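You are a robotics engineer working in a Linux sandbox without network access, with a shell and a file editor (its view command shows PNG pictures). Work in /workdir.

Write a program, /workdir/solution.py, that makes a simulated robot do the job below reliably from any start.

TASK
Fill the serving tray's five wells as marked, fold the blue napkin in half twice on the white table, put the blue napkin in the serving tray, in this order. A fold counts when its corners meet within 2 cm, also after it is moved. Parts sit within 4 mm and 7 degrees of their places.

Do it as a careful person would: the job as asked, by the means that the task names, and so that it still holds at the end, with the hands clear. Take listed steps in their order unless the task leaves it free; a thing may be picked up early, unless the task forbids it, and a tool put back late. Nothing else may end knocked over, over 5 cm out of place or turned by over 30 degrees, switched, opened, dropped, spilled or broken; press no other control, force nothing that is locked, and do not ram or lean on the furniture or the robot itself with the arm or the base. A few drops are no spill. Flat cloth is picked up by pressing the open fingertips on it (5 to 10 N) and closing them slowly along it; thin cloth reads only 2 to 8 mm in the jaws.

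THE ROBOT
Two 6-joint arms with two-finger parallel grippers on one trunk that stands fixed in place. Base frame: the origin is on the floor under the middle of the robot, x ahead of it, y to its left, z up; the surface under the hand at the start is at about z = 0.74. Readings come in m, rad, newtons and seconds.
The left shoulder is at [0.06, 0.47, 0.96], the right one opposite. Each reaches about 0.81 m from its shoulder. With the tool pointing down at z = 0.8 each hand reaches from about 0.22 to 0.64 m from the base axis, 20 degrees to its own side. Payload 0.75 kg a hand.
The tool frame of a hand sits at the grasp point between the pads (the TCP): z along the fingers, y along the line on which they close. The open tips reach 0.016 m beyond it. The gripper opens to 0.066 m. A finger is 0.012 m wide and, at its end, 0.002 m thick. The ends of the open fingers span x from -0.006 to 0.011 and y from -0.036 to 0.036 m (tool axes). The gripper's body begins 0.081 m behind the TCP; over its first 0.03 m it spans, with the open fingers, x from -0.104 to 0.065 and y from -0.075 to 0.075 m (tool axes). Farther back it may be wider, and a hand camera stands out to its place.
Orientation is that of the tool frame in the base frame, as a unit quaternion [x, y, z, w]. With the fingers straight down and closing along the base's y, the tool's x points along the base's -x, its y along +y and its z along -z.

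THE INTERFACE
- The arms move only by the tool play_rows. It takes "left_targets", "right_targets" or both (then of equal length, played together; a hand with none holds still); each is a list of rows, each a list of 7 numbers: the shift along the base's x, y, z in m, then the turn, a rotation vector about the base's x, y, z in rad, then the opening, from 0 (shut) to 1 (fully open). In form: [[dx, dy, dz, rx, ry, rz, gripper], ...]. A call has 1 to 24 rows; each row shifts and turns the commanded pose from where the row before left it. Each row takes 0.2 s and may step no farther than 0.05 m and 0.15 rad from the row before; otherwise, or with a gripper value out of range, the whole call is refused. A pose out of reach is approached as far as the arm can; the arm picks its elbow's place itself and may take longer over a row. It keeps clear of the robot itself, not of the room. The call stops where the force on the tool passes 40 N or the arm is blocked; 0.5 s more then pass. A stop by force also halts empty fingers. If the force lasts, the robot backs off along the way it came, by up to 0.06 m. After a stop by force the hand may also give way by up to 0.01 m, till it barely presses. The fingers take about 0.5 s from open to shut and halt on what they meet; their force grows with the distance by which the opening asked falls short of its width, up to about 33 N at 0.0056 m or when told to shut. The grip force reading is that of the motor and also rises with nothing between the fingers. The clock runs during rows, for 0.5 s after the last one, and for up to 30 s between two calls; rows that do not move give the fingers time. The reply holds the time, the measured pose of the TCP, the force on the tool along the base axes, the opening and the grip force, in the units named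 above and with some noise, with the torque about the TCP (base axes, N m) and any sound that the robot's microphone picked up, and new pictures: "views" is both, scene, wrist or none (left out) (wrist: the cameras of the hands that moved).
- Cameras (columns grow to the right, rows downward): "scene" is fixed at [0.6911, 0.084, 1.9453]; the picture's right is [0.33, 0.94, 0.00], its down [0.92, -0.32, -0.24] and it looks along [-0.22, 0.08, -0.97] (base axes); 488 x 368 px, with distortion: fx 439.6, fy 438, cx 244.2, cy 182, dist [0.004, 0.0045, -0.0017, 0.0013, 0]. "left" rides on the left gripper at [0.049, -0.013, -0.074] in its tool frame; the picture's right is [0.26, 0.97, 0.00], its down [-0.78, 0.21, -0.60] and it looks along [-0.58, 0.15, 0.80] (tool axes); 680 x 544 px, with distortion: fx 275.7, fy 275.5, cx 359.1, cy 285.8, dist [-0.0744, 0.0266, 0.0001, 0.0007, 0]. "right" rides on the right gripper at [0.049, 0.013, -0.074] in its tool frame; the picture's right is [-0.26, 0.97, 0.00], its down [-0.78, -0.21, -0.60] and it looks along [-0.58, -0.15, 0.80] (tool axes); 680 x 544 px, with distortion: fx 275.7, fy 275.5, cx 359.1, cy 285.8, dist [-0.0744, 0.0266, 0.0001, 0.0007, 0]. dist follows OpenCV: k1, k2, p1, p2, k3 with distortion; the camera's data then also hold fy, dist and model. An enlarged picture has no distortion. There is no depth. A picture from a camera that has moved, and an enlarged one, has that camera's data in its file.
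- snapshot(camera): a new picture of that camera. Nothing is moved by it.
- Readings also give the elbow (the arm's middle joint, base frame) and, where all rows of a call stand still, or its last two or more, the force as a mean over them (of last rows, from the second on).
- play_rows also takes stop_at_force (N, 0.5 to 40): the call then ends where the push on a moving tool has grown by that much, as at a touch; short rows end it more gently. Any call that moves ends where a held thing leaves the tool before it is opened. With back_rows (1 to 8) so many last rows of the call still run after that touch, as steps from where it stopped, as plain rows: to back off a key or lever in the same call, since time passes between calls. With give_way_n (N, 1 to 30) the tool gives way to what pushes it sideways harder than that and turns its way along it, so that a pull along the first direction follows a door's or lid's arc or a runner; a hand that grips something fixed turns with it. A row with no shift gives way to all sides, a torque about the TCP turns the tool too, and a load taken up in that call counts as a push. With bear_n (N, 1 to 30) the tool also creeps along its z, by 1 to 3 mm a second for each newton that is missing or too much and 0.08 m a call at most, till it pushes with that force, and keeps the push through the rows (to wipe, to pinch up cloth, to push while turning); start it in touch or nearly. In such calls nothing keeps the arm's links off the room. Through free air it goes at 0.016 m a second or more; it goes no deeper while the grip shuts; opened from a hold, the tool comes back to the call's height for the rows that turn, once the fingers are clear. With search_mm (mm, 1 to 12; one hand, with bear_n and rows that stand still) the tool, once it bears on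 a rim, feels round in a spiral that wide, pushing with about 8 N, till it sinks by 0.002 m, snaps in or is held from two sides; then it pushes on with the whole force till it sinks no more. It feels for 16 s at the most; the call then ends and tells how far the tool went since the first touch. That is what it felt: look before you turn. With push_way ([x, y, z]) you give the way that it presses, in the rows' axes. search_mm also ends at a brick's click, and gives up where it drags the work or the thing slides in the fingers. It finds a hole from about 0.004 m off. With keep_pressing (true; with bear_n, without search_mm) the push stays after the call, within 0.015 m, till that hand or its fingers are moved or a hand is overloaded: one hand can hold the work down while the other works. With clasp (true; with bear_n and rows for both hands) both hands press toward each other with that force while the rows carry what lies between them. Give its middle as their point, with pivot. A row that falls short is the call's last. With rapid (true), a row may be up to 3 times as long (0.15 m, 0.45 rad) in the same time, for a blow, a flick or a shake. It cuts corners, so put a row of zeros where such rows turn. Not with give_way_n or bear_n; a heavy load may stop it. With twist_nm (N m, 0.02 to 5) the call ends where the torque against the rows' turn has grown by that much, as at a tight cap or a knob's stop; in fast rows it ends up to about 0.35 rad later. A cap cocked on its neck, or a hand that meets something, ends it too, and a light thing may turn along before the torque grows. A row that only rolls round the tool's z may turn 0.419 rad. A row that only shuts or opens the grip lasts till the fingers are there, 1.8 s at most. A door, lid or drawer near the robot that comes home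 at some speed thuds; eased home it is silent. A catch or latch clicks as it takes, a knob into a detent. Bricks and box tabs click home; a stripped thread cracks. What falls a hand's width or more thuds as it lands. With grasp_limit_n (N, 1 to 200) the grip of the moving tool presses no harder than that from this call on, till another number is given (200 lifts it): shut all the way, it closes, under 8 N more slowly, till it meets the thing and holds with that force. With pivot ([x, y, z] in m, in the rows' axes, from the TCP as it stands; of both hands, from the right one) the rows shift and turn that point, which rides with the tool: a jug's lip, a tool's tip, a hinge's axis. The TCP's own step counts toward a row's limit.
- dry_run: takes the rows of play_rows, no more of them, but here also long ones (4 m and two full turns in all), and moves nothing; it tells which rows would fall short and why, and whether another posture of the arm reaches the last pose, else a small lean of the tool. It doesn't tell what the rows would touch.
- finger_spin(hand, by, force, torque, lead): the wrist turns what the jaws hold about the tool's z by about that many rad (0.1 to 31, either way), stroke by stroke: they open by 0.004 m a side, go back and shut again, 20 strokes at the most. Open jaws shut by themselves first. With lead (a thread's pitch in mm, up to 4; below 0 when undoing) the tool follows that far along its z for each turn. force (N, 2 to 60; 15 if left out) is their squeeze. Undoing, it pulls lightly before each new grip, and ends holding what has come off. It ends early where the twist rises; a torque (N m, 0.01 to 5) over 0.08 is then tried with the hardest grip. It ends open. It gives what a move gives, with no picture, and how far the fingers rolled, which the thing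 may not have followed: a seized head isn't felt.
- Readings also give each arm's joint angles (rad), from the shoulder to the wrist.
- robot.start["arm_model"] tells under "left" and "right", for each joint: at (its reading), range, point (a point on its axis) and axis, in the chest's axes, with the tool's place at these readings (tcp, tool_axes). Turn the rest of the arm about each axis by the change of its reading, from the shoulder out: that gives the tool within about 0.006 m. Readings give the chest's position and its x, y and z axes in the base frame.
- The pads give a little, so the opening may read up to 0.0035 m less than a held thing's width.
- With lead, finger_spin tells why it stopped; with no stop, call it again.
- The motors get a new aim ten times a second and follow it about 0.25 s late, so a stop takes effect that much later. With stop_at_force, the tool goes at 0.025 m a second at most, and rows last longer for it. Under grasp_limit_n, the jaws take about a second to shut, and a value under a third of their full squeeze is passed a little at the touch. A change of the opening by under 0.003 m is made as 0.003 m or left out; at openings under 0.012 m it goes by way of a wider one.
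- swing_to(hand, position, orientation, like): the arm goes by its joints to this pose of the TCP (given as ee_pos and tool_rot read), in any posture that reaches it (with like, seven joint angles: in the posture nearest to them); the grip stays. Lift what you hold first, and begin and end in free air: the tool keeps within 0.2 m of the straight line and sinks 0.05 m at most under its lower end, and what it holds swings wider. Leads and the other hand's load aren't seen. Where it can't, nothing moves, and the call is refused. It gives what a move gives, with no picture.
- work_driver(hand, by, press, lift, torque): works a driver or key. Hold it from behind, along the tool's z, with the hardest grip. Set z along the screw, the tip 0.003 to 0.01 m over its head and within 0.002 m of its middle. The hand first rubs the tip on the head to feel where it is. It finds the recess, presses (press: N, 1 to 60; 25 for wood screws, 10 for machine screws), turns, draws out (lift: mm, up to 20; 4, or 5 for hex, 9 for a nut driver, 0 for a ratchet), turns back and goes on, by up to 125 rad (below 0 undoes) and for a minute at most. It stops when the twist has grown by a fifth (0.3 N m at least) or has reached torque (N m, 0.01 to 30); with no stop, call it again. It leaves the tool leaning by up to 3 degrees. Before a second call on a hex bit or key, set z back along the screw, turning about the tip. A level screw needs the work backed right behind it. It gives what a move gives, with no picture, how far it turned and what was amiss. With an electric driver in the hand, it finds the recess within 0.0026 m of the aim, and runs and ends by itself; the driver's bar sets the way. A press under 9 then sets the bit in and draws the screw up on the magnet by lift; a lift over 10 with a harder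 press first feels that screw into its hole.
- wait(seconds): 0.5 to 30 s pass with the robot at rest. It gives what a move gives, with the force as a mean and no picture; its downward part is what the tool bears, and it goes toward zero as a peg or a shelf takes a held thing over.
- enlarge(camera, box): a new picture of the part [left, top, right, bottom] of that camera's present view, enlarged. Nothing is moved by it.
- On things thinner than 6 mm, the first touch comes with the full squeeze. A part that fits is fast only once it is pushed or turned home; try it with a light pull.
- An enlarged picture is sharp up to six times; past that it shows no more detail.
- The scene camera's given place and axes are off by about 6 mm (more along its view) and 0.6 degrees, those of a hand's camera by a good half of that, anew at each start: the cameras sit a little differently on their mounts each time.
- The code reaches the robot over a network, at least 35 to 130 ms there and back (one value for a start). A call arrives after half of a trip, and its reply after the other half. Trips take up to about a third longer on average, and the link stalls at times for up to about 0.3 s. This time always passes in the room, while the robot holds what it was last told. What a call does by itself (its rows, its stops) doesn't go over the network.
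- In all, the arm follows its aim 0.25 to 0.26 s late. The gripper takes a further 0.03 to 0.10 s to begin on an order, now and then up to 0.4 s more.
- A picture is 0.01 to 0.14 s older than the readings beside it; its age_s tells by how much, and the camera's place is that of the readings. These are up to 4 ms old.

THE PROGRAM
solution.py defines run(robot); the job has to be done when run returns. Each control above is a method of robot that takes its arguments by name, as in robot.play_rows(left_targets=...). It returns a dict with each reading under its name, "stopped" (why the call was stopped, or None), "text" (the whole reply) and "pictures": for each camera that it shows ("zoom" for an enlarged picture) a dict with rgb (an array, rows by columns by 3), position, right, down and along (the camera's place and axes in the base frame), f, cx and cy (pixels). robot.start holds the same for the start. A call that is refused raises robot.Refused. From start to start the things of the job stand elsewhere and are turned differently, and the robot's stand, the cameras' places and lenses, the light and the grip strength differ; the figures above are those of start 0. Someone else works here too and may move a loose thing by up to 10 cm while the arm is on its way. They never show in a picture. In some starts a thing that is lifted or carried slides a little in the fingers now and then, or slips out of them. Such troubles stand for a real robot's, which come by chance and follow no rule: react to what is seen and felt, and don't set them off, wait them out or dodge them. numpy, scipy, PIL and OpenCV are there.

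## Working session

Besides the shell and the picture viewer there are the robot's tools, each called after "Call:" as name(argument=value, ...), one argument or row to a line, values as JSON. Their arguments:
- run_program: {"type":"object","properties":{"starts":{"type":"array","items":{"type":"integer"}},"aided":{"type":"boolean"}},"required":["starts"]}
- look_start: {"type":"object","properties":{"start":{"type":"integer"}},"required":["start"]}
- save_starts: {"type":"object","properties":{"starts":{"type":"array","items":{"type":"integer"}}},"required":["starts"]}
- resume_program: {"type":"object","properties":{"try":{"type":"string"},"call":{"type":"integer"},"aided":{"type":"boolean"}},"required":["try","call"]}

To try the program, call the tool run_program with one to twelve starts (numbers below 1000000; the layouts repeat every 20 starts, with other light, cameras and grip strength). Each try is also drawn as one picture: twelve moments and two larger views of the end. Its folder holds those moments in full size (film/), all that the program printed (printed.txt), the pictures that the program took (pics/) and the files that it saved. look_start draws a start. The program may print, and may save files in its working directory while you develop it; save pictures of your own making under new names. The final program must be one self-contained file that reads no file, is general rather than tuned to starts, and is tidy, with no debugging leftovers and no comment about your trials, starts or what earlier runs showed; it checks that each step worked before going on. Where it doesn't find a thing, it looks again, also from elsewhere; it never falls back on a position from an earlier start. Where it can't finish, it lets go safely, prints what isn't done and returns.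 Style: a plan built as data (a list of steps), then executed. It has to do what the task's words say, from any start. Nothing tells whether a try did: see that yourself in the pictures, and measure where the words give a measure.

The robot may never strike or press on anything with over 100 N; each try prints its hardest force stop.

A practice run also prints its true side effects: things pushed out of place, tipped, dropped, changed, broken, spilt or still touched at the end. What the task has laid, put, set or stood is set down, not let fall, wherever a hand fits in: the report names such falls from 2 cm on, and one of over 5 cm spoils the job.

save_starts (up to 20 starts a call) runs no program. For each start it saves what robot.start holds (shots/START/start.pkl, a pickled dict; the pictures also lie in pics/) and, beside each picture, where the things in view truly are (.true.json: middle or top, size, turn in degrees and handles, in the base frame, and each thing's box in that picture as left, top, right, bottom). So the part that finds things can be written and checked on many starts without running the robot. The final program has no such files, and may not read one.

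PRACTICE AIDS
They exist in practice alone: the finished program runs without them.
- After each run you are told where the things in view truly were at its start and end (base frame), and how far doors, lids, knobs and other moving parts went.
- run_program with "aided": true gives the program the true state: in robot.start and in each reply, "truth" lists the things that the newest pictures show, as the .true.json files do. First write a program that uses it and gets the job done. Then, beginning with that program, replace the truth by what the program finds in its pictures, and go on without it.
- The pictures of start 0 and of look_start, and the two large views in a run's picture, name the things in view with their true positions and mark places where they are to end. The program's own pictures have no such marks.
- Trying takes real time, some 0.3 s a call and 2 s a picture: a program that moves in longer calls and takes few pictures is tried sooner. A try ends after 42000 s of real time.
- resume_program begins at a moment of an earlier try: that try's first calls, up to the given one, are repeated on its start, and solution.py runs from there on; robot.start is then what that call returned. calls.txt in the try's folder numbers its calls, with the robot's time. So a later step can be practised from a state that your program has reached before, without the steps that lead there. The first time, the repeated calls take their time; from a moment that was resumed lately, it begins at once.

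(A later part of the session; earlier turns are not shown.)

```bash
cd /workdir && cat src/a_geom.py src/d_tray_see.py
```

```text
"""Fills the serving tray's wells, folds the napkin twice and lays it in the tray."""
import re
from collections import namedtuple
from contextlib import suppress

import cv2
import numpy as np
from scipy import ndimage
from scipy.interpolate import CubicHermiteSpline
from scipy.optimize import least_squares
from scipy.spatial.transform import Rotation

HANDS = ("left", "right")
UP = np.array([0.0, 0.0, 1.0])
TABLE_Z = 0.74


# ---------------------------------------------------------------- geometry

def turn(vector):
    return Rotation.from_rotvec(vector).as_matrix()


def turn_vector(matrix):
    return Rotation.from_matrix(matrix[:3, :3]).as_rotvec()


def pose(position=(0, 0, 0), axes=None):
    result = np.eye(4)
    result[:3, 3] = position
    if axes is not None:
        result[:3, :3] = axes[:3, :3]
    return result


def inverse(frame):
    return pose(-frame[:3, :3].T @ frame[:3, 3], frame[:3, :3].T)


def apply(frame, points):
    return np.asarray(points, float) @ frame[:3, :3].T + frame[:3, 3]


def nudged(frame, step, pivot=None):
    """The frame shifted by step[:3] and turned by step[3:] about the pivot (default: its origin)."""
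    pivot = frame[:3, 3] if pivot is None else pivot
    rotation = turn(step[3:6])
    return pose(pivot + step[:3] + rotation @ (frame[:3, 3] - pivot), rotation @ frame[:3, :3])


def gap(frame, other):
    """The step that takes the frame to the other one."""
    return np.r_[other[:3, 3] - frame[:3, 3], turn_vector(other[:3, :3] @ frame[:3, :3].T)]


def unit(vectors):
    return vectors / (np.linalg.norm(vectors, axis=-1, keepdims=True) + 1e-12)


def heading(vector):
    return np.arctan2(vector[1], vector[0])


def level(angle):
    return np.array([np.cos(angle), np.sin(angle), 0.0])


def wrap(angle):
    return (angle + np.pi) % (2 * np.pi) - np.pi


def pointing_down(yaw, lean=0.0):
    """Tool axes with the hand camera facing along yaw and the fingers leaning that way."""
    return turn(UP * yaw) @ turn([0, -lean, 0]) @ np.diag([-1.0, 1.0, -1.0])


def grid(*axes):
    return np.stack(np.meshgrid(*axes, indexing="ij"), -1).reshape(-1, len(axes))


# ---------------------------------------------------------------- pictures

class View:
    """A picture together with its lens and the place of its camera."""

    def __init__(self, picture):
        self.rgb = np.asarray(picture["rgb"], np.float32)
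        self.size = np.array(self.rgb.shape[1::-1])
        axes = np.stack([picture["right"], picture["down"], picture["along"]], 1)
        self.camera = pose(picture["position"], Rotation.from_matrix(axes).as_matrix())
        self.focal = np.array([picture["f"], picture.get("fy", picture["f"])])
        self.middle = np.array([picture["cx"], picture["cy"]])
        self.dist = np.array(picture.get("dist", np.zeros(5)), float)
        self.hidden = np.zeros(self.rgb.shape[:2], np.uint8)
        self.white = np.percentile(self.rgb[::4, ::4, 1], 95)
        self._blurred = {}

    def project(self, points, camera=None):
        local = apply(inverse(self.camera if camera is None else camera), points)
        return self.pixels(local)

    def pixels(self, local):
        depth = np.maximum(local[..., 2], 0.3 * np.linalg.norm(local, axis=-1))
        x, y = local[..., 0] / depth, local[..., 1] / depth
        k1, k2, p1, p2, k3 = self.dist
        r = x * x + y * y
        gain = 1 + r * (k1 + r * (k2 + r * k3))
        bent = np.stack([x * gain + 2 * p1 * x * y + p2 * (r + 2 * x * x),
                         y * gain + p1 * (r + 2 * y * y) + 2 * p2 * x * y], -1)
        return bent * self.focal + self.middle

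    def on_plane(self, pixels, height, camera=None):
        camera = self.camera if camera is None else camera
        flat = (np.asarray(pixels, float).reshape(-1, 1, 2) - self.middle) / self.focal
        flat = cv2.undistortPoints(flat, np.eye(3), self.dist).reshape(-1, 2)
        rays = np.c_[flat, np.ones(len(flat))] @ camera[:3, :3].T
        return camera[:3, 3] + rays * ((height - camera[2, 3]) / rays[:, 2:])

    def sees(self, pixels, margin=3):
        inside = ((pixels > margin) & (pixels < self.size - 1 - margin)).all(-1)
        index = np.clip(pixels, 0, self.size - 1).astype(int)
        return inside & (self.hidden[index[..., 1], index[..., 0]] == 0)

    def colour(self, pixels, blur=0.7):
        if blur not in self._blurred:
            self._blurred[blur] = cv2.GaussianBlur(self.rgb, (0, 0), blur)
        return sample(self._blurred[blur], pixels)


def sample(image, pixels):
    """The image's values at these pixel positions, interpolated."""
    flat = np.asarray(pixels, np.float32).reshape(-1, 2)
    padded = np.pad(flat, ((0, -len(flat) % 1024 or 1024 * (len(flat) == 0)), (0, 0))).reshape(-1, 1024, 2)
    values = cv2.remap(image, padded, None, cv2.INTER_LINEAR, borderMode=cv2.BORDER_REPLICATE)
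    return values.reshape(-1, *image.shape[2:])[:len(flat)].reshape(*np.shape(pixels)[:-1], *image.shape[2:])


class Edges:
    """Points on a thing's edges, each with its direction and its look.

    A look is the change of log colour from the edge's left to its right, then the least brightness of its lighter
    side as a share of the picture's white.
    """

    def __init__(self, points=(), tangents=(), looks=()):
        self.points, self.tangents = np.reshape(points, (-1, 3)), np.reshape(tangents, (-1, 3))
        self.looks = np.reshape(looks, (-1, 4))

    def __len__(self):
        return len(self.points)

    def __add__(self, other):
        return Edges(np.r_[self.points, other.points], np.r_[self.tangents, other.tangents],
                     np.r_[self.looks, other.looks])

    def __getitem__(self, index):
        return Edges(self.points[index], self.tangents[index], self.looks[index])

    def moved(self, frame):
        return Edges(apply(frame, self.points), self.tangents @ frame[:3, :3].T, self.looks)

    @staticmethod
    def line(start, end, look, count):
        start, end = np.array(start, float), np.array(end, float)
        shares = (np.arange(count)[:, None] + 1) / (count + 1)
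        return Edges(start + shares * (end - start), [unit(end - start)] * count, [look] * count)

    @staticmethod
    def circle(middle, radius, look, count):
        angles = np.arange(count) * 2 * np.pi / count
        radial = np.stack([np.cos(angles), np.sin(angles), 0 * angles], 1)
        return Edges(middle + radius * radial, np.cross(UP, radial), [look] * count)

    def in_picture(self, view, camera):
        """Pixel positions, and the unit normals that point to each edge's right."""
        pixels = view.project(self.points, camera)
        along = unit(view.project(self.points + 1e-4 * self.tangents, camera) - pixels)
        return pixels, np.stack([-along[:, 1], along[:, 0]], 1)


def likeness(view, left, right, looks):
    """Near 1 where the colours left and right of an edge have the expected look, 0 or less where they don't."""
    seen, expected = np.log((right + 8) / (left + 8)), looks[..., :3]
    dot = np.einsum("...i,...i", seen, expected)
    power = (expected ** 2).sum(-1)
    astray = np.maximum(np.einsum("...i,...i", seen, seen) - dot ** 2 / power, 0) / power
    score = np.clip(dot / power, -0.3, 1.0) - 1.5 * np.minimum(np.sqrt(astray), 0.4) * (dot > 0)
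    light = np.maximum(left[..., 1], right[..., 1]) >= looks[..., 3] * view.white
    return np.where(light, score, np.minimum(score, 0))


def locate_edges(view, edges, camera, radius):
    """Where each edge lies in the picture, sought along its normal; also which were in view and which were found."""
    pixels, normals = edges.in_picture(view, camera)
    offsets = np.arange(-radius - 2, radius + 2.01, 0.5)
    colours = view.colour(pixels[:, None] + normals[:, None] * offsets[:, None])
    score = likeness(view, colours[:, :-8], colours[:, 8:], edges.looks[:, None])
    slope = np.maximum(((colours[:, 6:-2] - colours[:, 2:-6]) * unit(edges.looks[:, None, :3])).sum(-1), 0)
    offsets = offsets[4:-4]
    merit = np.maximum(score, 0) * np.sqrt(slope) * np.exp(-0.5 * (offsets / (radius + 1)) ** 2)
    best = merit.argmax(1)
    near = slope * (abs(offsets - offsets[best][:, None]) <= 2)
    weights = np.maximum(near - 0.6 * near.max(1, keepdims=True), 0) + 1e-9 * (offsets == offsets[best][:, None])
    shift = (weights * offsets).sum(1) / weights.sum(1)
    visible = view.sees(pixels + 3 * normals) & view.sees(pixels - 3 * normals)
    found = visible & (score[np.arange(len(best)), best] > 0.25) & (abs(shift) < radius - 0.25)
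    return pixels + normals * shift[:, None], normals, visible, found


class Fit:
    """Parameters refined till a model's edges lie on those of a picture.

    edges_at(parameters) gives the edges and camera_at(parameters) the camera's pose among them. The parameters are
    scaled so that each is expected to be about 1 or less, and are held toward zero by that much.
    """

    def __init__(self, view, edges_at, camera_at, guess, radii=(8, 5, 3, 3)):
        x = np.array(guess, float)
        for radius in radii:
            targets, normals, visible, found = locate_edges(view, edges_at(x), camera_at(x), radius)

            def misfit(y):
                return ((view.project(edges_at(y).points, camera_at(y)) - targets) * normals).sum(1)[found]

            errors = misfit(x)
            slopes = np.stack([(misfit(x + 1e-3 * row) - errors) * 1e3 for row in np.eye(len(x))], 1)
            for _ in range(4):
                weights = 1 / (1 + (errors / (0.25 * radius)) ** 2) / 1.5 ** 2
                normal = slopes.T @ (slopes * weights[:, None]) + np.eye(len(x))
                x -= np.linalg.solve(normal, slopes.T @ (weights * errors) + x)
                errors = misfit(x)
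        self.x, self.covariance = x, np.linalg.inv(normal)
        self.count = int((abs(errors) < 1.2).sum())
        self.share = self.count / max(visible.sum(), 1)


def best_camera(view, edges, camera, pivot, steps, width):
    """Of the camera's poses after these steps about the pivot, the one under which the edges match best."""
    edges = edges[view.sees(view.project(edges.points, camera), -20)]
    if len(edges) < 10:
        return camera
    edges = edges[::len(edges) // 200 + 1]
    _, normals = edges.in_picture(view, camera)
    scores = []
    for chunk in np.array_split(steps, len(steps) // 400 + 1):
        turns = Rotation.from_rotvec(chunk[:, 3:]).as_matrix()
        places = pivot + chunk[:, :3] + turns @ (camera[:3, 3] - pivot)
        pixels = view.pixels((edges.points - places[:, None]) @ (turns @ camera[:3, :3]))
        left, right = (view.colour(pixels + side * width * normals, width / 2) for side in (-1, 1))
        scores.append((likeness(view, left, right, edges.looks) * view.sees(pixels)).sum(1))
    return nudged(camera, steps[np.concatenate(scores).argmax()], pivot)


# ---------------------------------------------------------------- seeing the tray and its parts

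# The tray's frame lies on the table under its middle, with x along the row of wells and y toward that row.
TRAY_HALF = np.array([0.1495, 0.165])
BLOCK_Y, BLOCK_TOP, RIM_TOP, FLOOR_TOP, WELL_FLOOR = 0.075, 0.032, 0.0242, 0.006, 0.018
WELL_Y, LABEL_Y, LABEL_HALF = 0.1283, 0.087, np.array([0.02235, 0.00776])
BAY_MIDDLE, BAY_HALF = np.array([0.0, -0.0415, FLOOR_TOP]), np.array([0.141, 0.115])
TRAY_BOXES = np.array([[[-0.15, 0.073, 0], [0.15, 0.165, BLOCK_TOP]], [[-0.15, -0.165, 0], [0.15, -0.156, RIM_TOP]],
                       [[-0.15, -0.165, 0], [-0.141, 0.075, RIM_TOP]], [[0.141, -0.165, 0], [0.15, 0.075, RIM_TOP]],
                       [[-0.15, -0.165, 0], [0.15, 0.165, FLOOR_TOP]]])
WELL_LOOK, SIDE_LOOK = (0.45, 0.5, 0.5, 0.0), (0.5, 0.75, 0.9, 0.5)
CORNER_SIGNS = np.array([[-1, -1], [1, -1], [1, 1], [-1, 1]])

# A part's top is a bright ring as wide as its wall, or a cap with holes; hue is log(red / green) and log(blue / green)
# there. It is held depth below its top. Its well lies behind the label with its name, which has the given look.
Part = namedtuple("Part", "name radius foot height wall holes hue contrast depth well_x well_radius label")
GLASS = Part("juice glass", 0.028, 0.0245, 0.080, 0.0024, 0, (0.05, 0.0), 0.1, 0.009, -0.11246, 0.02733, (-0.46, -0.77, -0.91, 0.4))
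DIP = Part("dip pot", 0.025, 0.0215, 0.046, 0.003, 0, (-0.4, -0.3), 0.3, 0.003, -0.04316, 0.02436, (0.09, -0.54, -0.36, 0.25))
BUTTER = Part("butter pot", 0.0215, 0.018, 0.042, 0.003, 0, (0.15, -0.9), 0.3, 0.003, 0.02012, 0.02084, (-0.64, -0.76, -0.15, 0.35))
SALT = Part("salt shaker", 0.013, 0.013, 0.0535, 0.0, 6, (0.03, 0.0), 0.4, 0.011, 0.07341, 0.01531, (-0.69, -0.91, -1.03, 0.45))
PEPPER = Part("pepper shaker", 0.013, 0.013, 0.0535, 0.0, 3, (0.03, 0.0), 0.4, 0.011, 0.12135, 0.01518, (0.6, 0.43, 0.3, 0.0))
PARTS = (BUTTER, DIP, SALT, PEPPER, GLASS)
HOLE_RING, CAP_RISE = 0.0055, 0.0012
LEAST_MATCH = 0.3


def ring(count):
    angles = np.arange(count) * 2 * np.pi / count
    return np.stack([np.cos(angles), np.sin(angles), 0 * angles], 1)


def tray_edges(eye):
    """The tray's edges as seen from this point, all in the tray's frame."""
    edges = Edges()
    for part in PARTS:
        edges += Edges.circle([part.well_x, WELL_Y, BLOCK_TOP], part.well_radius, WELL_LOOK, 24)
        corners = np.c_[[part.well_x, LABEL_Y] + CORNER_SIGNS * LABEL_HALF, [BLOCK_TOP] * 4]
        for index, count in enumerate((11, 4, 11, 4)):
            edges += Edges.line(corners[index], corners[(index + 1) % 4], part.label, count)
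    x, y = TRAY_HALF
    corners = np.array([[-x, -y], [x, -y], [x, BLOCK_Y], [x, y], [-x, y], [-x, BLOCK_Y]])
    for start, end in zip(corners, np.roll(corners, -1, 0)):
        facing = np.cross([*(end - start), 0], UP)[:2] @ (eye[:2] - start) > 0
        height = 0 if facing else BLOCK_TOP if min(start[1], end[1]) >= BLOCK_Y else RIM_TOP
        edges += Edges.line([*start, height], [*end, height], SIDE_LOOK, int(np.linalg.norm(end - start) / 0.008))
    return edges


def spot_tray(view):
    """The tray's frame, roughly: where its brown shape and its two coloured labels match the picture best."""
    plan = Map(view, (0.0, -0.6), (1.1, 0.85), TABLE_Z + RIM_TOP, 0.005)
    red, green, blue = np.moveaxis(np.log(plan.shade + 0.03), -1, 0)
    brown = np.clip((red - blue - 0.15) / 0.15, 0, 1) * (green < -0.6) * (red > green)
    layers = np.dstack([brown, blue > -0.4, green - red > 0.25, (green - blue > 0.5) & (green > -0.8)]).astype(np.float32)
    offsets = np.arange(-48, 49) * plan.cell
    options = []
    for yaw in np.radians(np.arange(0, 360, 4)):
        local = (grid(offsets, offsets, [0]) @ turn(UP * yaw)).reshape(len(offsets), len(offsets), 3)[..., :2]
        beyond = (abs(local) - TRAY_HALF).max(-1)
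        labels = [(abs(local - [part.well_x, LABEL_Y]) < LABEL_HALF + 0.002).all(-1) for part in (DIP, BUTTER)]
        shapes = [beyond < 0, (beyond > 0) & (beyond < 0.02), *labels]
        template = np.dstack([shape * weight / shape.sum() for shape, weight in zip(shapes, (3, 1, 0.6, 0.6))])
        _, score, _, cell = cv2.minMaxLoc(cv2.matchTemplate(layers, template.astype(np.float32), cv2.TM_CCORR))
        options.append((score, yaw, plan.place(np.add(cell, 48))[0]))
    _, yaw, middle = max(options, key=lambda option: option[0])
    return flat(middle, yaw)


def fit_tray(view, frame):
    """The tray's frame from a rough one, and how far the scene camera has to be moved for its size to be right.

    None if the tray is not there.
    """
    camera = inverse(frame) @ view.camera
    edges, shifts = tray_edges(camera[:3, 3]), np.arange(-0.018, 0.0181, 0.003)
    rough = best_camera(view, edges, camera, np.zeros(3), grid(shifts, shifts, [0], [0], [0], 4 * shifts), 3)
    steps = np.c_[np.eye(6)[:, [0, 1, 5]] * [0.01, 0.01, 0.05], np.r_[0.015 * unit(rough[:3, 3]), 0, 0, 0]]
    fit = Fit(view, lambda x: edges, lambda x: nudged(rough, steps @ x, np.zeros(3)), np.zeros(4), (5, 3, 3))
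    note("tray fit", fit.count, round(fit.share, 2), 1e3 * steps @ fit.x)
    if fit.share < 0.45:
        return None
    frame = view.camera @ inverse(nudged(rough, steps[:, :3] @ fit.x[:3], np.zeros(3)))
    return frame, frame[:3, :3] @ steps[:3, 3] * fit.x[3]


def circle_colours(view, frame, steps, radii, count):
    """The log colours on circles round the frame's origin after each of the steps, and where the first is in view."""
    circles = (np.reshape(radii, (-1, 1, 1)) * ring(count)).reshape(-1, 3) @ frame[:3, :3].T
    points = frame[:3, 3] + steps[:, None, :3] + circles + np.cross(steps[:, None, 3:], circles)
    pixels = view.project(points).reshape(len(steps), len(radii), count, 2)
    return np.log(view.colour(pixels) + 8), view.sees(pixels[:, 0])


def top_match(view, part, frame, steps, width):
    """How well the picture shows the part's top after each of these steps from the frame at its middle; 1 is best."""
    radii = part.radius + np.array([width, -width, width - part.wall, -width - part.wall][:4 if part.wall else 2])
    colours, seen = circle_colours(view, frame, steps, radii, 36)
    hues = colours[:, 1, :, ::2] - colours[:, 1, :, 1:2]
    light = colours[..., 1:].mean(-1) if part.hue[1] > -0.1 else colours[..., 1]
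    rises = [light[:, 1] - light[:, 0]] + ([light[:, 2] - light[:, 3]] if part.wall else [])
    rise = np.mean([np.maximum(np.tanh(rise / part.contrast), -0.4) for rise in rises], 0)
    return (rise * np.exp(-((hues - part.hue) ** 2).sum(-1) / 0.3) * seen).sum(1) / np.maximum(seen.sum(1), 22)


def outline(view, part, frame, count=48):
    """Points round the part as the camera sees it with its top at the frame, and the directions that lead out of it."""
    rims = apply(frame, np.r_[part.radius * ring(32), part.foot * ring(32) - UP * part.height])
    hull = rims[cv2.convexHull(view.project(rims).astype(np.float32), returnPoints=False)[:, 0]]
    hull = np.r_[hull, hull[:1]]
    ways = np.r_[0, np.cumsum(np.linalg.norm(np.diff(view.project(hull), axis=0), axis=1))]
    points = np.stack([np.interp(np.arange(count) * ways[-1] / count, ways, values) for values in hull.T], 1)
    return points, unit(np.cross(np.roll(points, -1, 0) - np.roll(points, 1, 0), points - view.camera[:3, 3]))


def outline_match(view, part, frame, steps, width):
    """How well the picture shows the part's outline after each of the steps, against any background."""
    points, outward = outline(view, part, frame)
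    points = points + steps[:, None, :3] + np.cross(steps[:, None, 3:], points - frame[:3, 3])
    pixels = [view.project(points + side * 0.7 * width * outward) for side in (-1, 1)]
    inner, outer = (np.log(view.colour(each) + 8) for each in pixels)
    seen = view.sees(pixels[1])
    return (np.tanh(np.linalg.norm(inner - outer, axis=-1) / 0.5) * seen).sum(1) / np.maximum(seen.sum(1), 24)


def close_match(view, part, frame, steps, width):
    """The same from near by: by both edges of a rim, by the holes in a cap, or by the outline if the cap is edge-on."""
    if part.wall:
        radii = part.radius + 0.45 * np.array([width, -width] * 2) - [0, 0, part.wall, part.wall]
        colours, _ = circle_colours(view, frame, steps, radii, 48)
        return np.tanh(np.linalg.norm(colours[:, ::2] - colours[:, 1::2], axis=-1) / (2 * part.contrast)).mean((1, 2))
    if unit(view.camera[:3, 3] - frame[:3, 3]) @ frame[:3, 2] < 0.5:
        return outline_match(view, part, frame, steps, width)
    colours, _ = circle_colours(view, frame @ pose(UP * CAP_RISE), steps, HOLE_RING + np.array([0, -0.002, 0.002]), 48)
    light = colours.mean(-1)
    dark = np.tanh((light[:, 1:].min(1) - light[:, 0]) / 0.5)
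    dark -= np.maximum(np.roll(dark, 3, 1), np.roll(dark, -3, 1)).clip(0)
    return dark.clip(0).reshape(len(steps), part.holes, -1).mean(1).max(1)


def refine_top(view, part, frame, ways, reach, match=top_match):
    """The frame of the part's top, sought up to reach along each of the ways (steps of length 1), and its match."""
    for spacing, width in ((0.0015 if match is top_match else 0.001, 0.0014), (0.0004, 0.001), (0.00015, 0.0008)):
        offsets = spacing * np.arange(-round(reach / spacing), round(reach / spacing) + 1)
        steps = grid(*[offsets] * len(ways)) @ ways
        scores = match(view, part, frame, steps, width)
        frame, reach = nudged(frame, steps[scores.argmax()]), spacing
    return frame, scores.max()


def side_light(views, part, top):
    """How light the part's side is, from the pictures that show it."""
    lights, weights = [], []
    for view in views:
        eye = view.camera[:3, 3] - top[:3, 3]
        pixels = view.project(top[:3, 3] + part.radius * level(heading(eye)) - np.outer(np.linspace(0.02, 0.04, 6), UP))
        lights.append(view.colour(pixels)[:, 2].mean() / view.white)
        weights.append(view.sees(pixels).all() * np.clip(np.linalg.norm(eye[:2]) - part.radius, 0, 0.4 * eye[2]) / eye[2])
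    return np.average(lights, weights=np.square(weights) + 1e-9)


def ground_height(points):
    """How high a part stands at these places in the tray's frame: on the table, in the bay, on the block or in a well."""
    on_tray = (abs(points[:, :2]) < TRAY_HALF).all(1)
    in_well = np.min([np.hypot(points[:, 0] - part.well_x, points[:, 1] - WELL_Y) for part in PARTS], 0) < 0.012
    return np.select([in_well, on_tray & (points[:, 1] > BLOCK_Y), on_tray], [WELL_FLOOR + 0.003, BLOCK_TOP, FLOOR_TOP], 0.0)


def spot_parts(view, parts, tray, reach, taken):
    """The frames of these parts' tops within reach of the tray's bay, apart from the places that are taken."""
    offsets = np.arange(-reach, reach, 0.002)
    places = grid(offsets, offsets, [0]) + BAY_MIDDLE * [1, 1, 0]
    places = apply(tray, places + np.outer(ground_height(places), UP))
    found = {}
    for part in parts:
        free, frame = places, pose(UP * part.height)
        for other, top in {**taken, **found}.items():
            free = free[np.linalg.norm((free - top[:3, 3])[:, :2], axis=1) > 0.9 * (part.radius + other.radius)]
        steps = np.c_[free, 0 * free]
        scores = np.concatenate([top_match(view, part, frame, chunk, 0.0015) for chunk in np.array_split(steps, 20)])
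        top, score = refine_top(view, part, nudged(frame, steps[scores.argmax()]), np.eye(6)[:2], 0.003)
        note("spotted", part.name, round(score, 2), 1e3 * top[:3, 3])
        if score > LEAST_MATCH:
            found[part] = top
    return found
```

```bash
cd /workdir && cat src/b_arm.py
```

```text
# ---------------------------------------------------------------- the arms

FULL_OPENING = 0.066
TIP = np.array([0.0035, 0.0, 0.016])
FINGER_OUTLINE = np.array([[0.01593, 0.01748, -0.02], [0.00856, 0.0005, 0.01757],
                           [-0.00134, 0.00007, 0.01647], [-0.02433, 0.00638, -0.048]])
FINGER_LOOK = (1.0, 0.9, 0.9, 0.0)
MOVING_JOINTS = [0, 1, 3, 4, 5, 6]
LONGEST_SPAN = 0.586


class Trouble(Exception):
    """A step did not work out."""


def finger_outlines(width):
    return [(FINGER_OUTLINE + [0, width / 2, 0]) * [1, side, 1] for side in (-1, 1)]


def finger_edges(width):
    edges = Edges()
    for outline in finger_outlines(width):
        for index, count in enumerate((14, 5, 20)):
            ends = outline[index:index + 2]
            edges += Edges.line(*(ends if outline[0, 1] > 0 else ends[::-1]), FINGER_LOOK, count)
    return edges


class Arm:
    """One arm: its kinematics, and what the pictures have shown of how its tool truly lies.

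    The error of the readings is put down to offsets of the six joints, of the tool on the wrist, and of the whole arm
    in the scene camera's frame. Each fitted hand picture refines these offsets.
    """

    SPREAD = np.r_[0.012, 0.012, 0.015, 0.03, 0.025, 0.04, [0.001] * 3, 0.004, 0.004, 0.01, 0.015, 0.015, 0.002, 0.012]
    UNEXPLAINED = np.r_[[0.001] * 3, [0.003] * 3]

    def __init__(self, name, start):
        self.name, self.hand = name, 1 if name == "right" else -1
        model = start["arm_model"][name]
        chest = pose(start["chest position"], np.array(start["chest axes"]).T)
        self.joint_points = apply(chest, np.array(model["point"])[MOVING_JOINTS])
        self.joint_axes = unit(np.array(model["axis"])[MOVING_JOINTS] @ chest[:3, :3].T)
        self.rest_angles = np.array(model["at"])[MOVING_JOINTS]
        self.limits = np.array(model["range"])[MOVING_JOINTS]
        self.rest_tool = chest @ pose(model["tcp"], Rotation.from_matrix(np.array(model["tool_axes"]).T).as_matrix())
        self.shoulder = self.joint_points[1]
        self.wrist = apply(inverse(self.rest_tool), self.joint_points[4])
        self.offsets = np.zeros(len(self.SPREAD))
        self.covariance = np.diag(self.SPREAD ** 2)
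        self.extra = np.zeros(6)
        self.read(start)
        self.senses = np.zeros(6)
        self.restart(nudged(self.reading, 0.85 * self.lead(self.angles)))
        self.opening = min(self.width, FULL_OPENING)
        self.mount = inverse(self.reading) @ View(start["pictures"][name]).camera
        self.mount_share = 0.5

    def read(self, reply):
        name = self.name
        self.reading = pose(reply[name + "_ee_pos"], Rotation.from_quat(reply[name + "_tool_rot"]).as_matrix())
        self.angles = np.array(reply[name + "_joint angles"])[MOVING_JOINTS]
        self.width = reply[name + "_width"]
        self.force = np.array(reply.get(name + "_mean force", reply[name + "_contact_force"]))
        self.torque = np.array(reply[name + "_wrist_torque"])

    def restart(self, command):
        """Takes note that the robot holds this command and has come to rest."""
        self.command, self.aim, self.trim = command, self.reading, np.zeros(6)

    def correct(self):
        """Takes what the arm has fallen short of its aim as something to make up for in the next short moves."""
        self.trim, self.aim = self.trim + gap(self.reading, self.aim), self.reading

    def lead(self, angles):
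        """How far the command has to be ahead of the reading to make up for weight and for the joints' friction."""
        tool, slopes = self.kinematics(angles)
        lever = -slopes[2] - np.cross(slopes[3:].T, tool[:3, :3] @ self.wrist)[:, 2]
        sag = [0, 3.02 * lever[1] - 0.23, 0.98 * lever[2] + 0.21, 0, 0.04 - 2.24 * slopes[2, 4], 0]
        slack = np.array([0.25, 0.03 + 1.46 * lever[1], 0.47, 0.12, 0.08, 0.32])
        return slopes @ np.radians(0.9 * slack * self.senses - sag)

    def rows(self, plan, plain):
        """The rows of play_rows for a list of readings with their openings, and the command after each of them.

        Plain rows keep the lead as it is. A row that moves the fingers gets a small shift, or it would wait for them.
        """
        rows, commands, aim, angles, opening = [], [self.command], self.aim, self.angles_for(self.aim), self.opening
        for reading, width in plan:
            if plain:
                command = nudged(reading, gap(self.aim, self.command))
            else:
                before, angles = angles, self.angles_for(reading)
                self.senses = np.clip(self.senses + wrap(angles - before) / 0.001, -1, 1)
                self.trim *= np.exp(-np.linalg.norm(gap(aim, reading)[:3]) / 0.1)
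                command = nudged(reading, self.lead(angles) + self.trim)
            step = gap(commands[-1], command)
            if len(plan) > 2 and width != opening and np.linalg.norm(step[:2]) < 0.00095:
                step[:2] += unit(reading[:2, 0]) * np.copysign(0.001, step[:2] @ reading[:2, 0])
            step /= max(1.0, np.linalg.norm(step[:3]) / 0.0495, np.linalg.norm(step[3:]) / 0.148)
            rows.append([*step.tolist(), float(np.clip(width / FULL_OPENING, 0, 1))])
            commands.append(nudged(commands[-1], step))
            aim, opening = reading, width
        return rows, commands[1:]

    def kinematics(self, angles):
        """The tool's pose at these joint angles, and how it moves with each of them."""
        frame, axes, points = np.eye(4), [], []
        for axis, point, change in zip(self.joint_axes, self.joint_points, angles - self.rest_angles):
            axes.append(frame[:3, :3] @ axis)
            points.append(apply(frame, point))
            rotation = cv2.Rodrigues(axis * change)[0]
            frame = frame @ pose(point - rotation @ point, rotation)
        tool = frame @ self.rest_tool
        return tool, np.r_[np.cross(axes, tool[:3, 3] - points).T, np.transpose(axes)]

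    def angles_for(self, tool, wrist=None):
        """The joint angles that give this pose, with the elbow up and the wrist bent down (1), up (-1) or as it is."""
        reach = apply(tool, self.wrist) - self.shoulder
        rest_reach = self.joint_points[4] - self.shoulder
        swing = wrap(heading(reach) - heading(rest_reach)) * self.joint_axes[0, 2]
        angles = np.r_[self.rest_angles[0] + swing, 0.3, 1.6, 0.0, 1.2, 0.0]
        angles[5] = turn_vector(tool[:3, :3] @ self.kinematics(angles)[0][:3, :3].T) @ self.kinematics(angles)[1][3:, 5]
        for _ in range(14):
            reached, slopes = self.kinematics(angles)
            step = np.linalg.solve(slopes.T @ slopes + 1e-5 * np.eye(6), slopes.T @ gap(reached, tool))
            angles = angles + step / max(1.0, 2.5 * abs(step).max())
            if abs(step).max() < 2e-4:
                break
        if angles[4] * (wrist or self.angles[4]) < 0:
            angles[3:] = angles[3:] * [1, -1, 1] + [np.pi, 0, np.pi]
        return np.r_[angles[:3], wrap(angles[3:])]

    def bring(self, angles, joints, point, target):
        """Changes these three of the angles till the point, given in the tool's frame, is at the target."""
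        for _ in range(5):
            tool, slopes = self.kinematics(angles)
            moves = slopes[:3, joints] + np.cross(slopes[3:, joints].T, tool[:3, :3] @ point).T
            angles[joints] += np.linalg.solve(moves.T @ moves + 1e-5 * np.eye(3), moves.T @ (target - apply(tool, point)))
        return self.kinematics(angles)[0]

    def wrist_way(self, angles, wrist_angles, tips):
        """Readings that take the fingertips through these points while the wrist's joints turn evenly to these angles."""
        angles, way = angles.copy(), []
        for tip, wrist in zip(tips, np.linspace(angles[3:], wrist_angles, len(tips) + 1)[1:]):
            angles[3:] = wrist
            way.append(self.bring(angles, [0, 1, 2], TIP, tip))
        return way

    def span(self, tool):
        """How far the arm is stretched; a wrist below the shoulder counts for more, as the shoulder nears its stop."""
        reach = apply(tool, self.wrist) - self.shoulder - self.shift
        return np.linalg.norm(reach) + 0.28 * max(0.0, -reach[2])

    @property
    def shift(self):
        """Where the base's origin lies by the scene camera's reckoning."""
        return self.offsets[12:15]

    def bearing(self, point):
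        return heading(point - self.shoulder)

    def reaches(self, tool, spare=0.0):
        if self.span(tool) > LONGEST_SPAN - spare:
            return False
        angles = self.angles_for(self.reading_for(tool))
        return bool((angles > self.limits[:, 0] + 0.12).all() and (angles < self.limits[:, 1] - 0.12).all())

    def leaning(self, tool, axis=None, spare=0.0):
        """This pose, leant about the fingertips (and about the axis, if given) just enough to be in reach."""
        tip = apply(tool, TIP)
        axis = np.cross(UP, level(self.bearing(tip))) if axis is None else axis
        options = [nudged(tool, np.r_[0, 0, 0, axis * angle * way], tip)
                   for angle in np.arange(0, 1.0, 0.01) for way in (1, -1)]
        fitting = [option for option in options if self.span(option) <= LONGEST_SPAN - spare]
        return fitting[0] if fitting else min(options, key=self.span)

    def effects(self, reading, angles):
        """How each of the offsets shifts and turns the tool."""
        axes = np.kron(np.eye(2), reading[:3, :3])
        about_up = np.r_[np.cross(UP, reading[:3, 3] - [0.5, 0.1, 0]), UP]
        return np.c_[self.kinematics(angles)[1], axes, np.eye(6)[:, :3], about_up]

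    @property
    def tool(self):
        """Where the tool truly is."""
        return nudged(self.reading, self.effects(self.reading, self.angles) @ self.offsets + self.extra)

    @property
    def aim_tool(self):
        """Where the tool would truly be, had it reached its aim."""
        return nudged(self.tool, gap(self.reading, self.aim))

    def reading_for(self, tool, wrist=None):
        """The reading at which the tool truly has this pose."""
        error = self.effects(tool, self.angles_for(tool, wrist)) @ self.offsets + self.extra
        return nudged(tool, -error)

    def find_mount(self, view):
        """Finds where the hand camera sits on the tool from the outline of the fingers."""
        edges = finger_edges(self.width)
        across, along = np.arange(-0.010, 0.0101, 0.0014), np.arange(-0.018, 0.0181, 0.003)
        shifts = grid(across, across, along) @ self.mount[:3, :3].T
        rough = best_camera(view, edges, self.mount, np.zeros(3), np.c_[shifts, 0 * shifts], 4)
        spread = np.r_[[0.006] * 3, [0.005] * 3]
        fit = Fit(view, lambda x: edges, lambda x: nudged(self.mount, x * spread), gap(self.mount, rough) / spread)
        if fit.share > self.mount_share and fit.count > 40:
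            self.mount, self.mount_share = nudged(self.mount, fit.x * spread), fit.share

    def view(self, picture):
        """A hand picture with the camera's true pose as far as known, and the fingers marked as hiding the rest."""
        view = View(picture)
        if self.mount_share < 0.75 and self.width > 0.06:
            self.find_mount(view)
        view.camera = self.tool @ self.mount
        for back, tip, far_tip, root in finger_outlines(self.width):
            outline = np.r_[np.linspace(tip + 1.8 * (back - tip), tip, 8),
                            np.linspace(far_tip, far_tip + 1.3 * (root - far_tip), 8)]
            pixels = view.project(outline, self.mount)
            border = view.size[0] * (tip[1] > 0)
            rest = [[pixels[-1, 0], 2 * view.size[1]], [border, 2 * view.size[1]], [border, pixels[0, 1]]]
            cv2.fillPoly(view.hidden, [np.r_[pixels, rest].astype(np.int32)], 1)
        view.hidden = cv2.dilate(view.hidden, np.ones((5, 5)))
        return view

    def take_bearings(self, view, edges_from, loose=0.0):
        """Refines the offsets from known edges in a hand picture; edges_from(eye) gives those seen from there.

        The thing with these edges may have slid by about the distance loose. Returns how it has moved, or None if
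        the edges are not found.
        """
        effects = self.effects(self.reading, self.angles)
        root = np.linalg.cholesky(self.covariance)
        expected = effects @ self.offsets
        tool = nudged(self.reading, expected)
        slides = loose * np.eye(6)[:, [0, 1, 5]] * [1, 1, 3]
        steps = np.c_[effects @ root, np.diag(self.UNEXPLAINED), slides]
        camera, guess = tool @ self.mount, np.zeros(steps.shape[1])
        edges = edges_from(camera[:3, 3])
        doubt = np.linalg.norm(steps, axis=1)
        rough = camera
        if doubt[3:].max() > 0.02 or doubt[:3].max() > 0.006:
            shifts, turns = np.arange(-0.036, 0.0361, 0.006), np.arange(-0.12, 0.121, 0.03)
            rough = best_camera(view, edges, camera, tool[:3, 3], grid(shifts, shifts, [0], [0], [0], turns), 5)
        if doubt[3:].max() > 0.012 or doubt[:3].max() > 0.003:
            shifts, turns = np.array([-0.005, 0, 0.005]), np.arange(-0.03, 0.031, 0.015)
            rough = best_camera(view, edges, rough, tool[:3, 3], grid(shifts, shifts, shifts, turns, turns, turns), 3)
            guess = np.linalg.pinv(steps) @ gap(tool, rough @ inverse(self.mount))
        fit = Fit(view, lambda x: edges, lambda x: nudged(self.reading, expected + steps @ x) @ self.mount, guess)
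        note("bearings", self.name, fit.count, round(fit.share, 2), round(np.linalg.norm(fit.x), 1), 1e3 * (steps @ fit.x), 1e3 * fit.x[-3:] * loose)
        if fit.count < 25 or fit.share < (0.3 if np.linalg.norm(fit.x) < 2 else 0.55) or np.linalg.norm(fit.x) > 6:
            return None
        size = len(self.offsets)
        self.offsets = self.offsets + root @ fit.x[:size]
        self.covariance = root @ fit.covariance[:size, :size] @ root.T + np.diag((0.01 * self.SPREAD) ** 2)
        self.extra = self.UNEXPLAINED * fit.x[size:size + 6]
        view.camera = self.tool @ self.mount
        return nudged(np.eye(4), -slides @ fit.x[-3:], self.tool[:3, 3])


def between(start, end, share):
    return nudged(start, share * gap(start, end))


def straight(start, end, step):
    """Poses from after start up to end, no farther apart than step."""
    way = gap(start, end)
    count = int(max(1, np.ceil(np.linalg.norm(way[:3]) / step), np.ceil(np.linalg.norm(way[3:]) / 0.14)))
    return [nudged(start, way * (index + 1) / count) for index in range(count)]


def raised(tool, height):
    return pose(tool[:3, 3] + UP * height, tool)


def tip_at(point, axes):
    """The tool pose that puts the middle between the fingertips at this point."""
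    return pose(point - axes[:3, :3] @ TIP, axes)


class Body:
    """The robot: moves its arms to true poses and takes its pictures."""

    def __init__(self, robot):
        self.robot = robot
        self.arms = {name: Arm(name, robot.start) for name in HANDS}
        self.left, self.right = self.arms["left"], self.arms["right"]
        self.overview = View(robot.start["pictures"]["scene"])
        self.scene_shift = np.zeros(3)
        self.pictures = {}
        for arm in self.arms.values():
            arm.view(robot.start["pictures"][arm.name])

    def play(self, ways, openings=None, **options):
        """Plays a list of readings for each arm, a row each; returns why the arms stopped early, if they did.

        An arm's opening is one number, reached gradually, or a list with one for each row. Where an arm falls a
        little short of a row, the remaining rows are played all the same.
        """
        count = max(len(way) for way in ways.values())
        plans = {}
        for arm, way in ways.items():
            opening = (openings or {}).get(arm, arm.opening)
            widths = opening if np.ndim(opening) else np.linspace(arm.opening, opening, count + 1)[1:]
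            plans[arm] = list(zip(way + way[-1:] * (count - len(way)), widths))
        done = 0
        while done < count:
            last = min(done + 24, count)
            parts = {arm: arm.rows(plan[done:last], "bear_n" in options) for arm, plan in plans.items()}
            reply = self.robot.play_rows(**{arm.name + "_targets": rows for arm, (rows, _) in parts.items()},
                                         **{key: options[key] for key in options if last == count or key != "views"})
            short = re.search(r"out of reach.*?row (\d+)", reply["text"])
            played = int(short.group(1)) if short else last - done
            done += played
            self.pictures = reply["pictures"]
            for arm in self.arms.values():
                arm.read(reply)
            for arm, plan in plans.items():
                (arm.aim, arm.opening), arm.command = plan[done - 1], parts[arm][1][played - 1]
            trace(self, reply, plans)
            astray = max(np.linalg.norm(gap(arm.reading, arm.aim)[:3]) for arm in plans)
            for arm in plans:
                if reply["stopped"] or "bear_n" in options or f"{arm.name} hand out of" in reply["text"]:
                    arm.restart(arm.reading)
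            if reply["stopped"]:
                return reply["stopped"]
            if short and astray > 0.04:
                raise Trouble("a pose is out of the arm's reach")
        return None

    def route(self, arm, tools, step):
        """Readings that lead through these true poses; a wide turn goes the way round that the wrist allows."""
        way = [arm.aim]
        for tool in tools:
            ends = way[-1], arm.reading_for(tool)
            angles = [arm.angles_for(end) for end in ends]
            stages = int(abs(angles[1][5] - angles[0][5]) // 1.8) * 2
            for share in np.arange(1, stages) / max(stages, 1):
                turned = arm.kinematics(angles[0] + share * (angles[1] - angles[0]))[0]
                way += straight(way[-1], pose(between(*ends, share)[:3, 3], turned), step)
            way += straight(way[-1], ends[1], step)
        return way[1:]

    def move(self, goals, openings=None, step=0.04, rest=0, **options):
        """Moves each arm through its true pose or list of them; the arms start together."""
        ways = {arm: self.route(arm, goal if isinstance(goal, list) else [goal], step) for arm, goal in goals.items()}
        return self.play({arm: way + way[-1:] * rest for arm, way in ways.items()}, openings, **options)

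    def glide(self, arm, tools, step, **options):
        """Moves through true poses near the straight wrist, in more rows where the joints have to turn fast."""
        coarse = [arm.aim] + self.route(arm, tools, step)
        changes = abs(np.diff([arm.angles_for(tool) for tool in coarse], axis=0)).max(1)
        way = [between(start, end, share) for start, end, change in zip(coarse, coarse[1:], changes)
               for share in np.linspace(0, 1, int(min(5, change // 0.22 + 1)) + 1)[1:]]
        stopped = self.play({arm: way + way[-1:]}, **options)
        arm.correct()
        return stopped

    def swing(self, arm, reading, wrist):
        """Goes by the joints to a reading, with the wrist bent down (1) or up (-1)."""
        angles = arm.angles_for(reading, wrist)
        arm.senses = np.clip(arm.senses + (angles - arm.angles) / 0.001, -1, 1)
        command = nudged(reading, arm.lead(angles))
        reply = self.robot.swing_to(hand=arm.name, position=command[:3, 3].tolist(),
                                    orientation=Rotation.from_matrix(command[:3, :3]).as_quat().tolist(),
                                    like=np.insert(angles, 2, 0.0).tolist())
        self.pictures = {}
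        arm.read(reply)
        arm.aim = reading
        trace(self, reply, [arm])
        arm.restart(arm.reading if reply["stopped"] else command)
        if reply["stopped"] or arm.angles[4] * wrist < 0:
            raise Trouble("the wrist did not turn over")

    def grip(self, openings, rows=1, **options):
        return self.play({arm: [arm.aim] * rows for arm in openings}, openings, **options)

    def travel(self, goals, openings=None, **options):
        """Moves through free air and notes how far each arm fell short."""
        stopped = self.move(goals, openings, rest=1, **options)
        if stopped:
            raise Trouble(f"an arm was stopped on its way ({stopped})")
        for arm in goals:
            arm.correct()

    def ease(self, arm, point, target, step=0.006, **options):
        """Brings a point of the tool's frame to a target near by, with the shoulder's lift and the wrist alone.

        The tool tilts a little, but no stiff joint has to turn back against its friction.
        """
        angles, start, shift = arm.angles_for(arm.aim), apply(arm.aim, point), target - apply(arm.aim_tool, point)
        shares = np.linspace(0, 1, int(np.linalg.norm(shift) / step) + 2)[1:]
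        way = [arm.bring(angles, [1, 3, 4], point, start + share * shift) for share in shares]
        stopped = self.play({arm: way + way[-1:]}, **options)
        arm.correct()
        return stopped

    def settle(self, goals, within=0.0015, tries=3):
        """Brings the arms to their true poses despite the joints' friction."""
        for _ in range(tries):
            self.travel(goals)
            goals = {arm: goal for arm, goal in goals.items() if np.linalg.norm(gap(arm.tool, goal)[:3]) > within}
            if not goals:
                break

    def hand_view(self, arm):
        """What the hand camera shows now."""
        if arm.name not in self.pictures:
            self.pictures.update(self.robot.snapshot(camera=arm.name)["pictures"])
        return arm.view(self.pictures[arm.name])

    def scene_view(self, points=None):
        """A new picture from the scene camera, enlarged round the points if there are any."""
        if points is None:
            view = View(self.robot.snapshot(camera="scene")["pictures"]["scene"])
        else:
            pixels = self.overview.project(points)
            low = np.clip(pixels.min(0), 0, self.overview.size - 20)
            high = np.clip(pixels.max(0), low + 20, self.overview.size)
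            view = View(self.robot.enlarge(camera="scene", box=[int(v) for v in (*low, *high)])["pictures"]["zoom"])
        view.camera[:3, 3] += self.scene_shift
        return view
```

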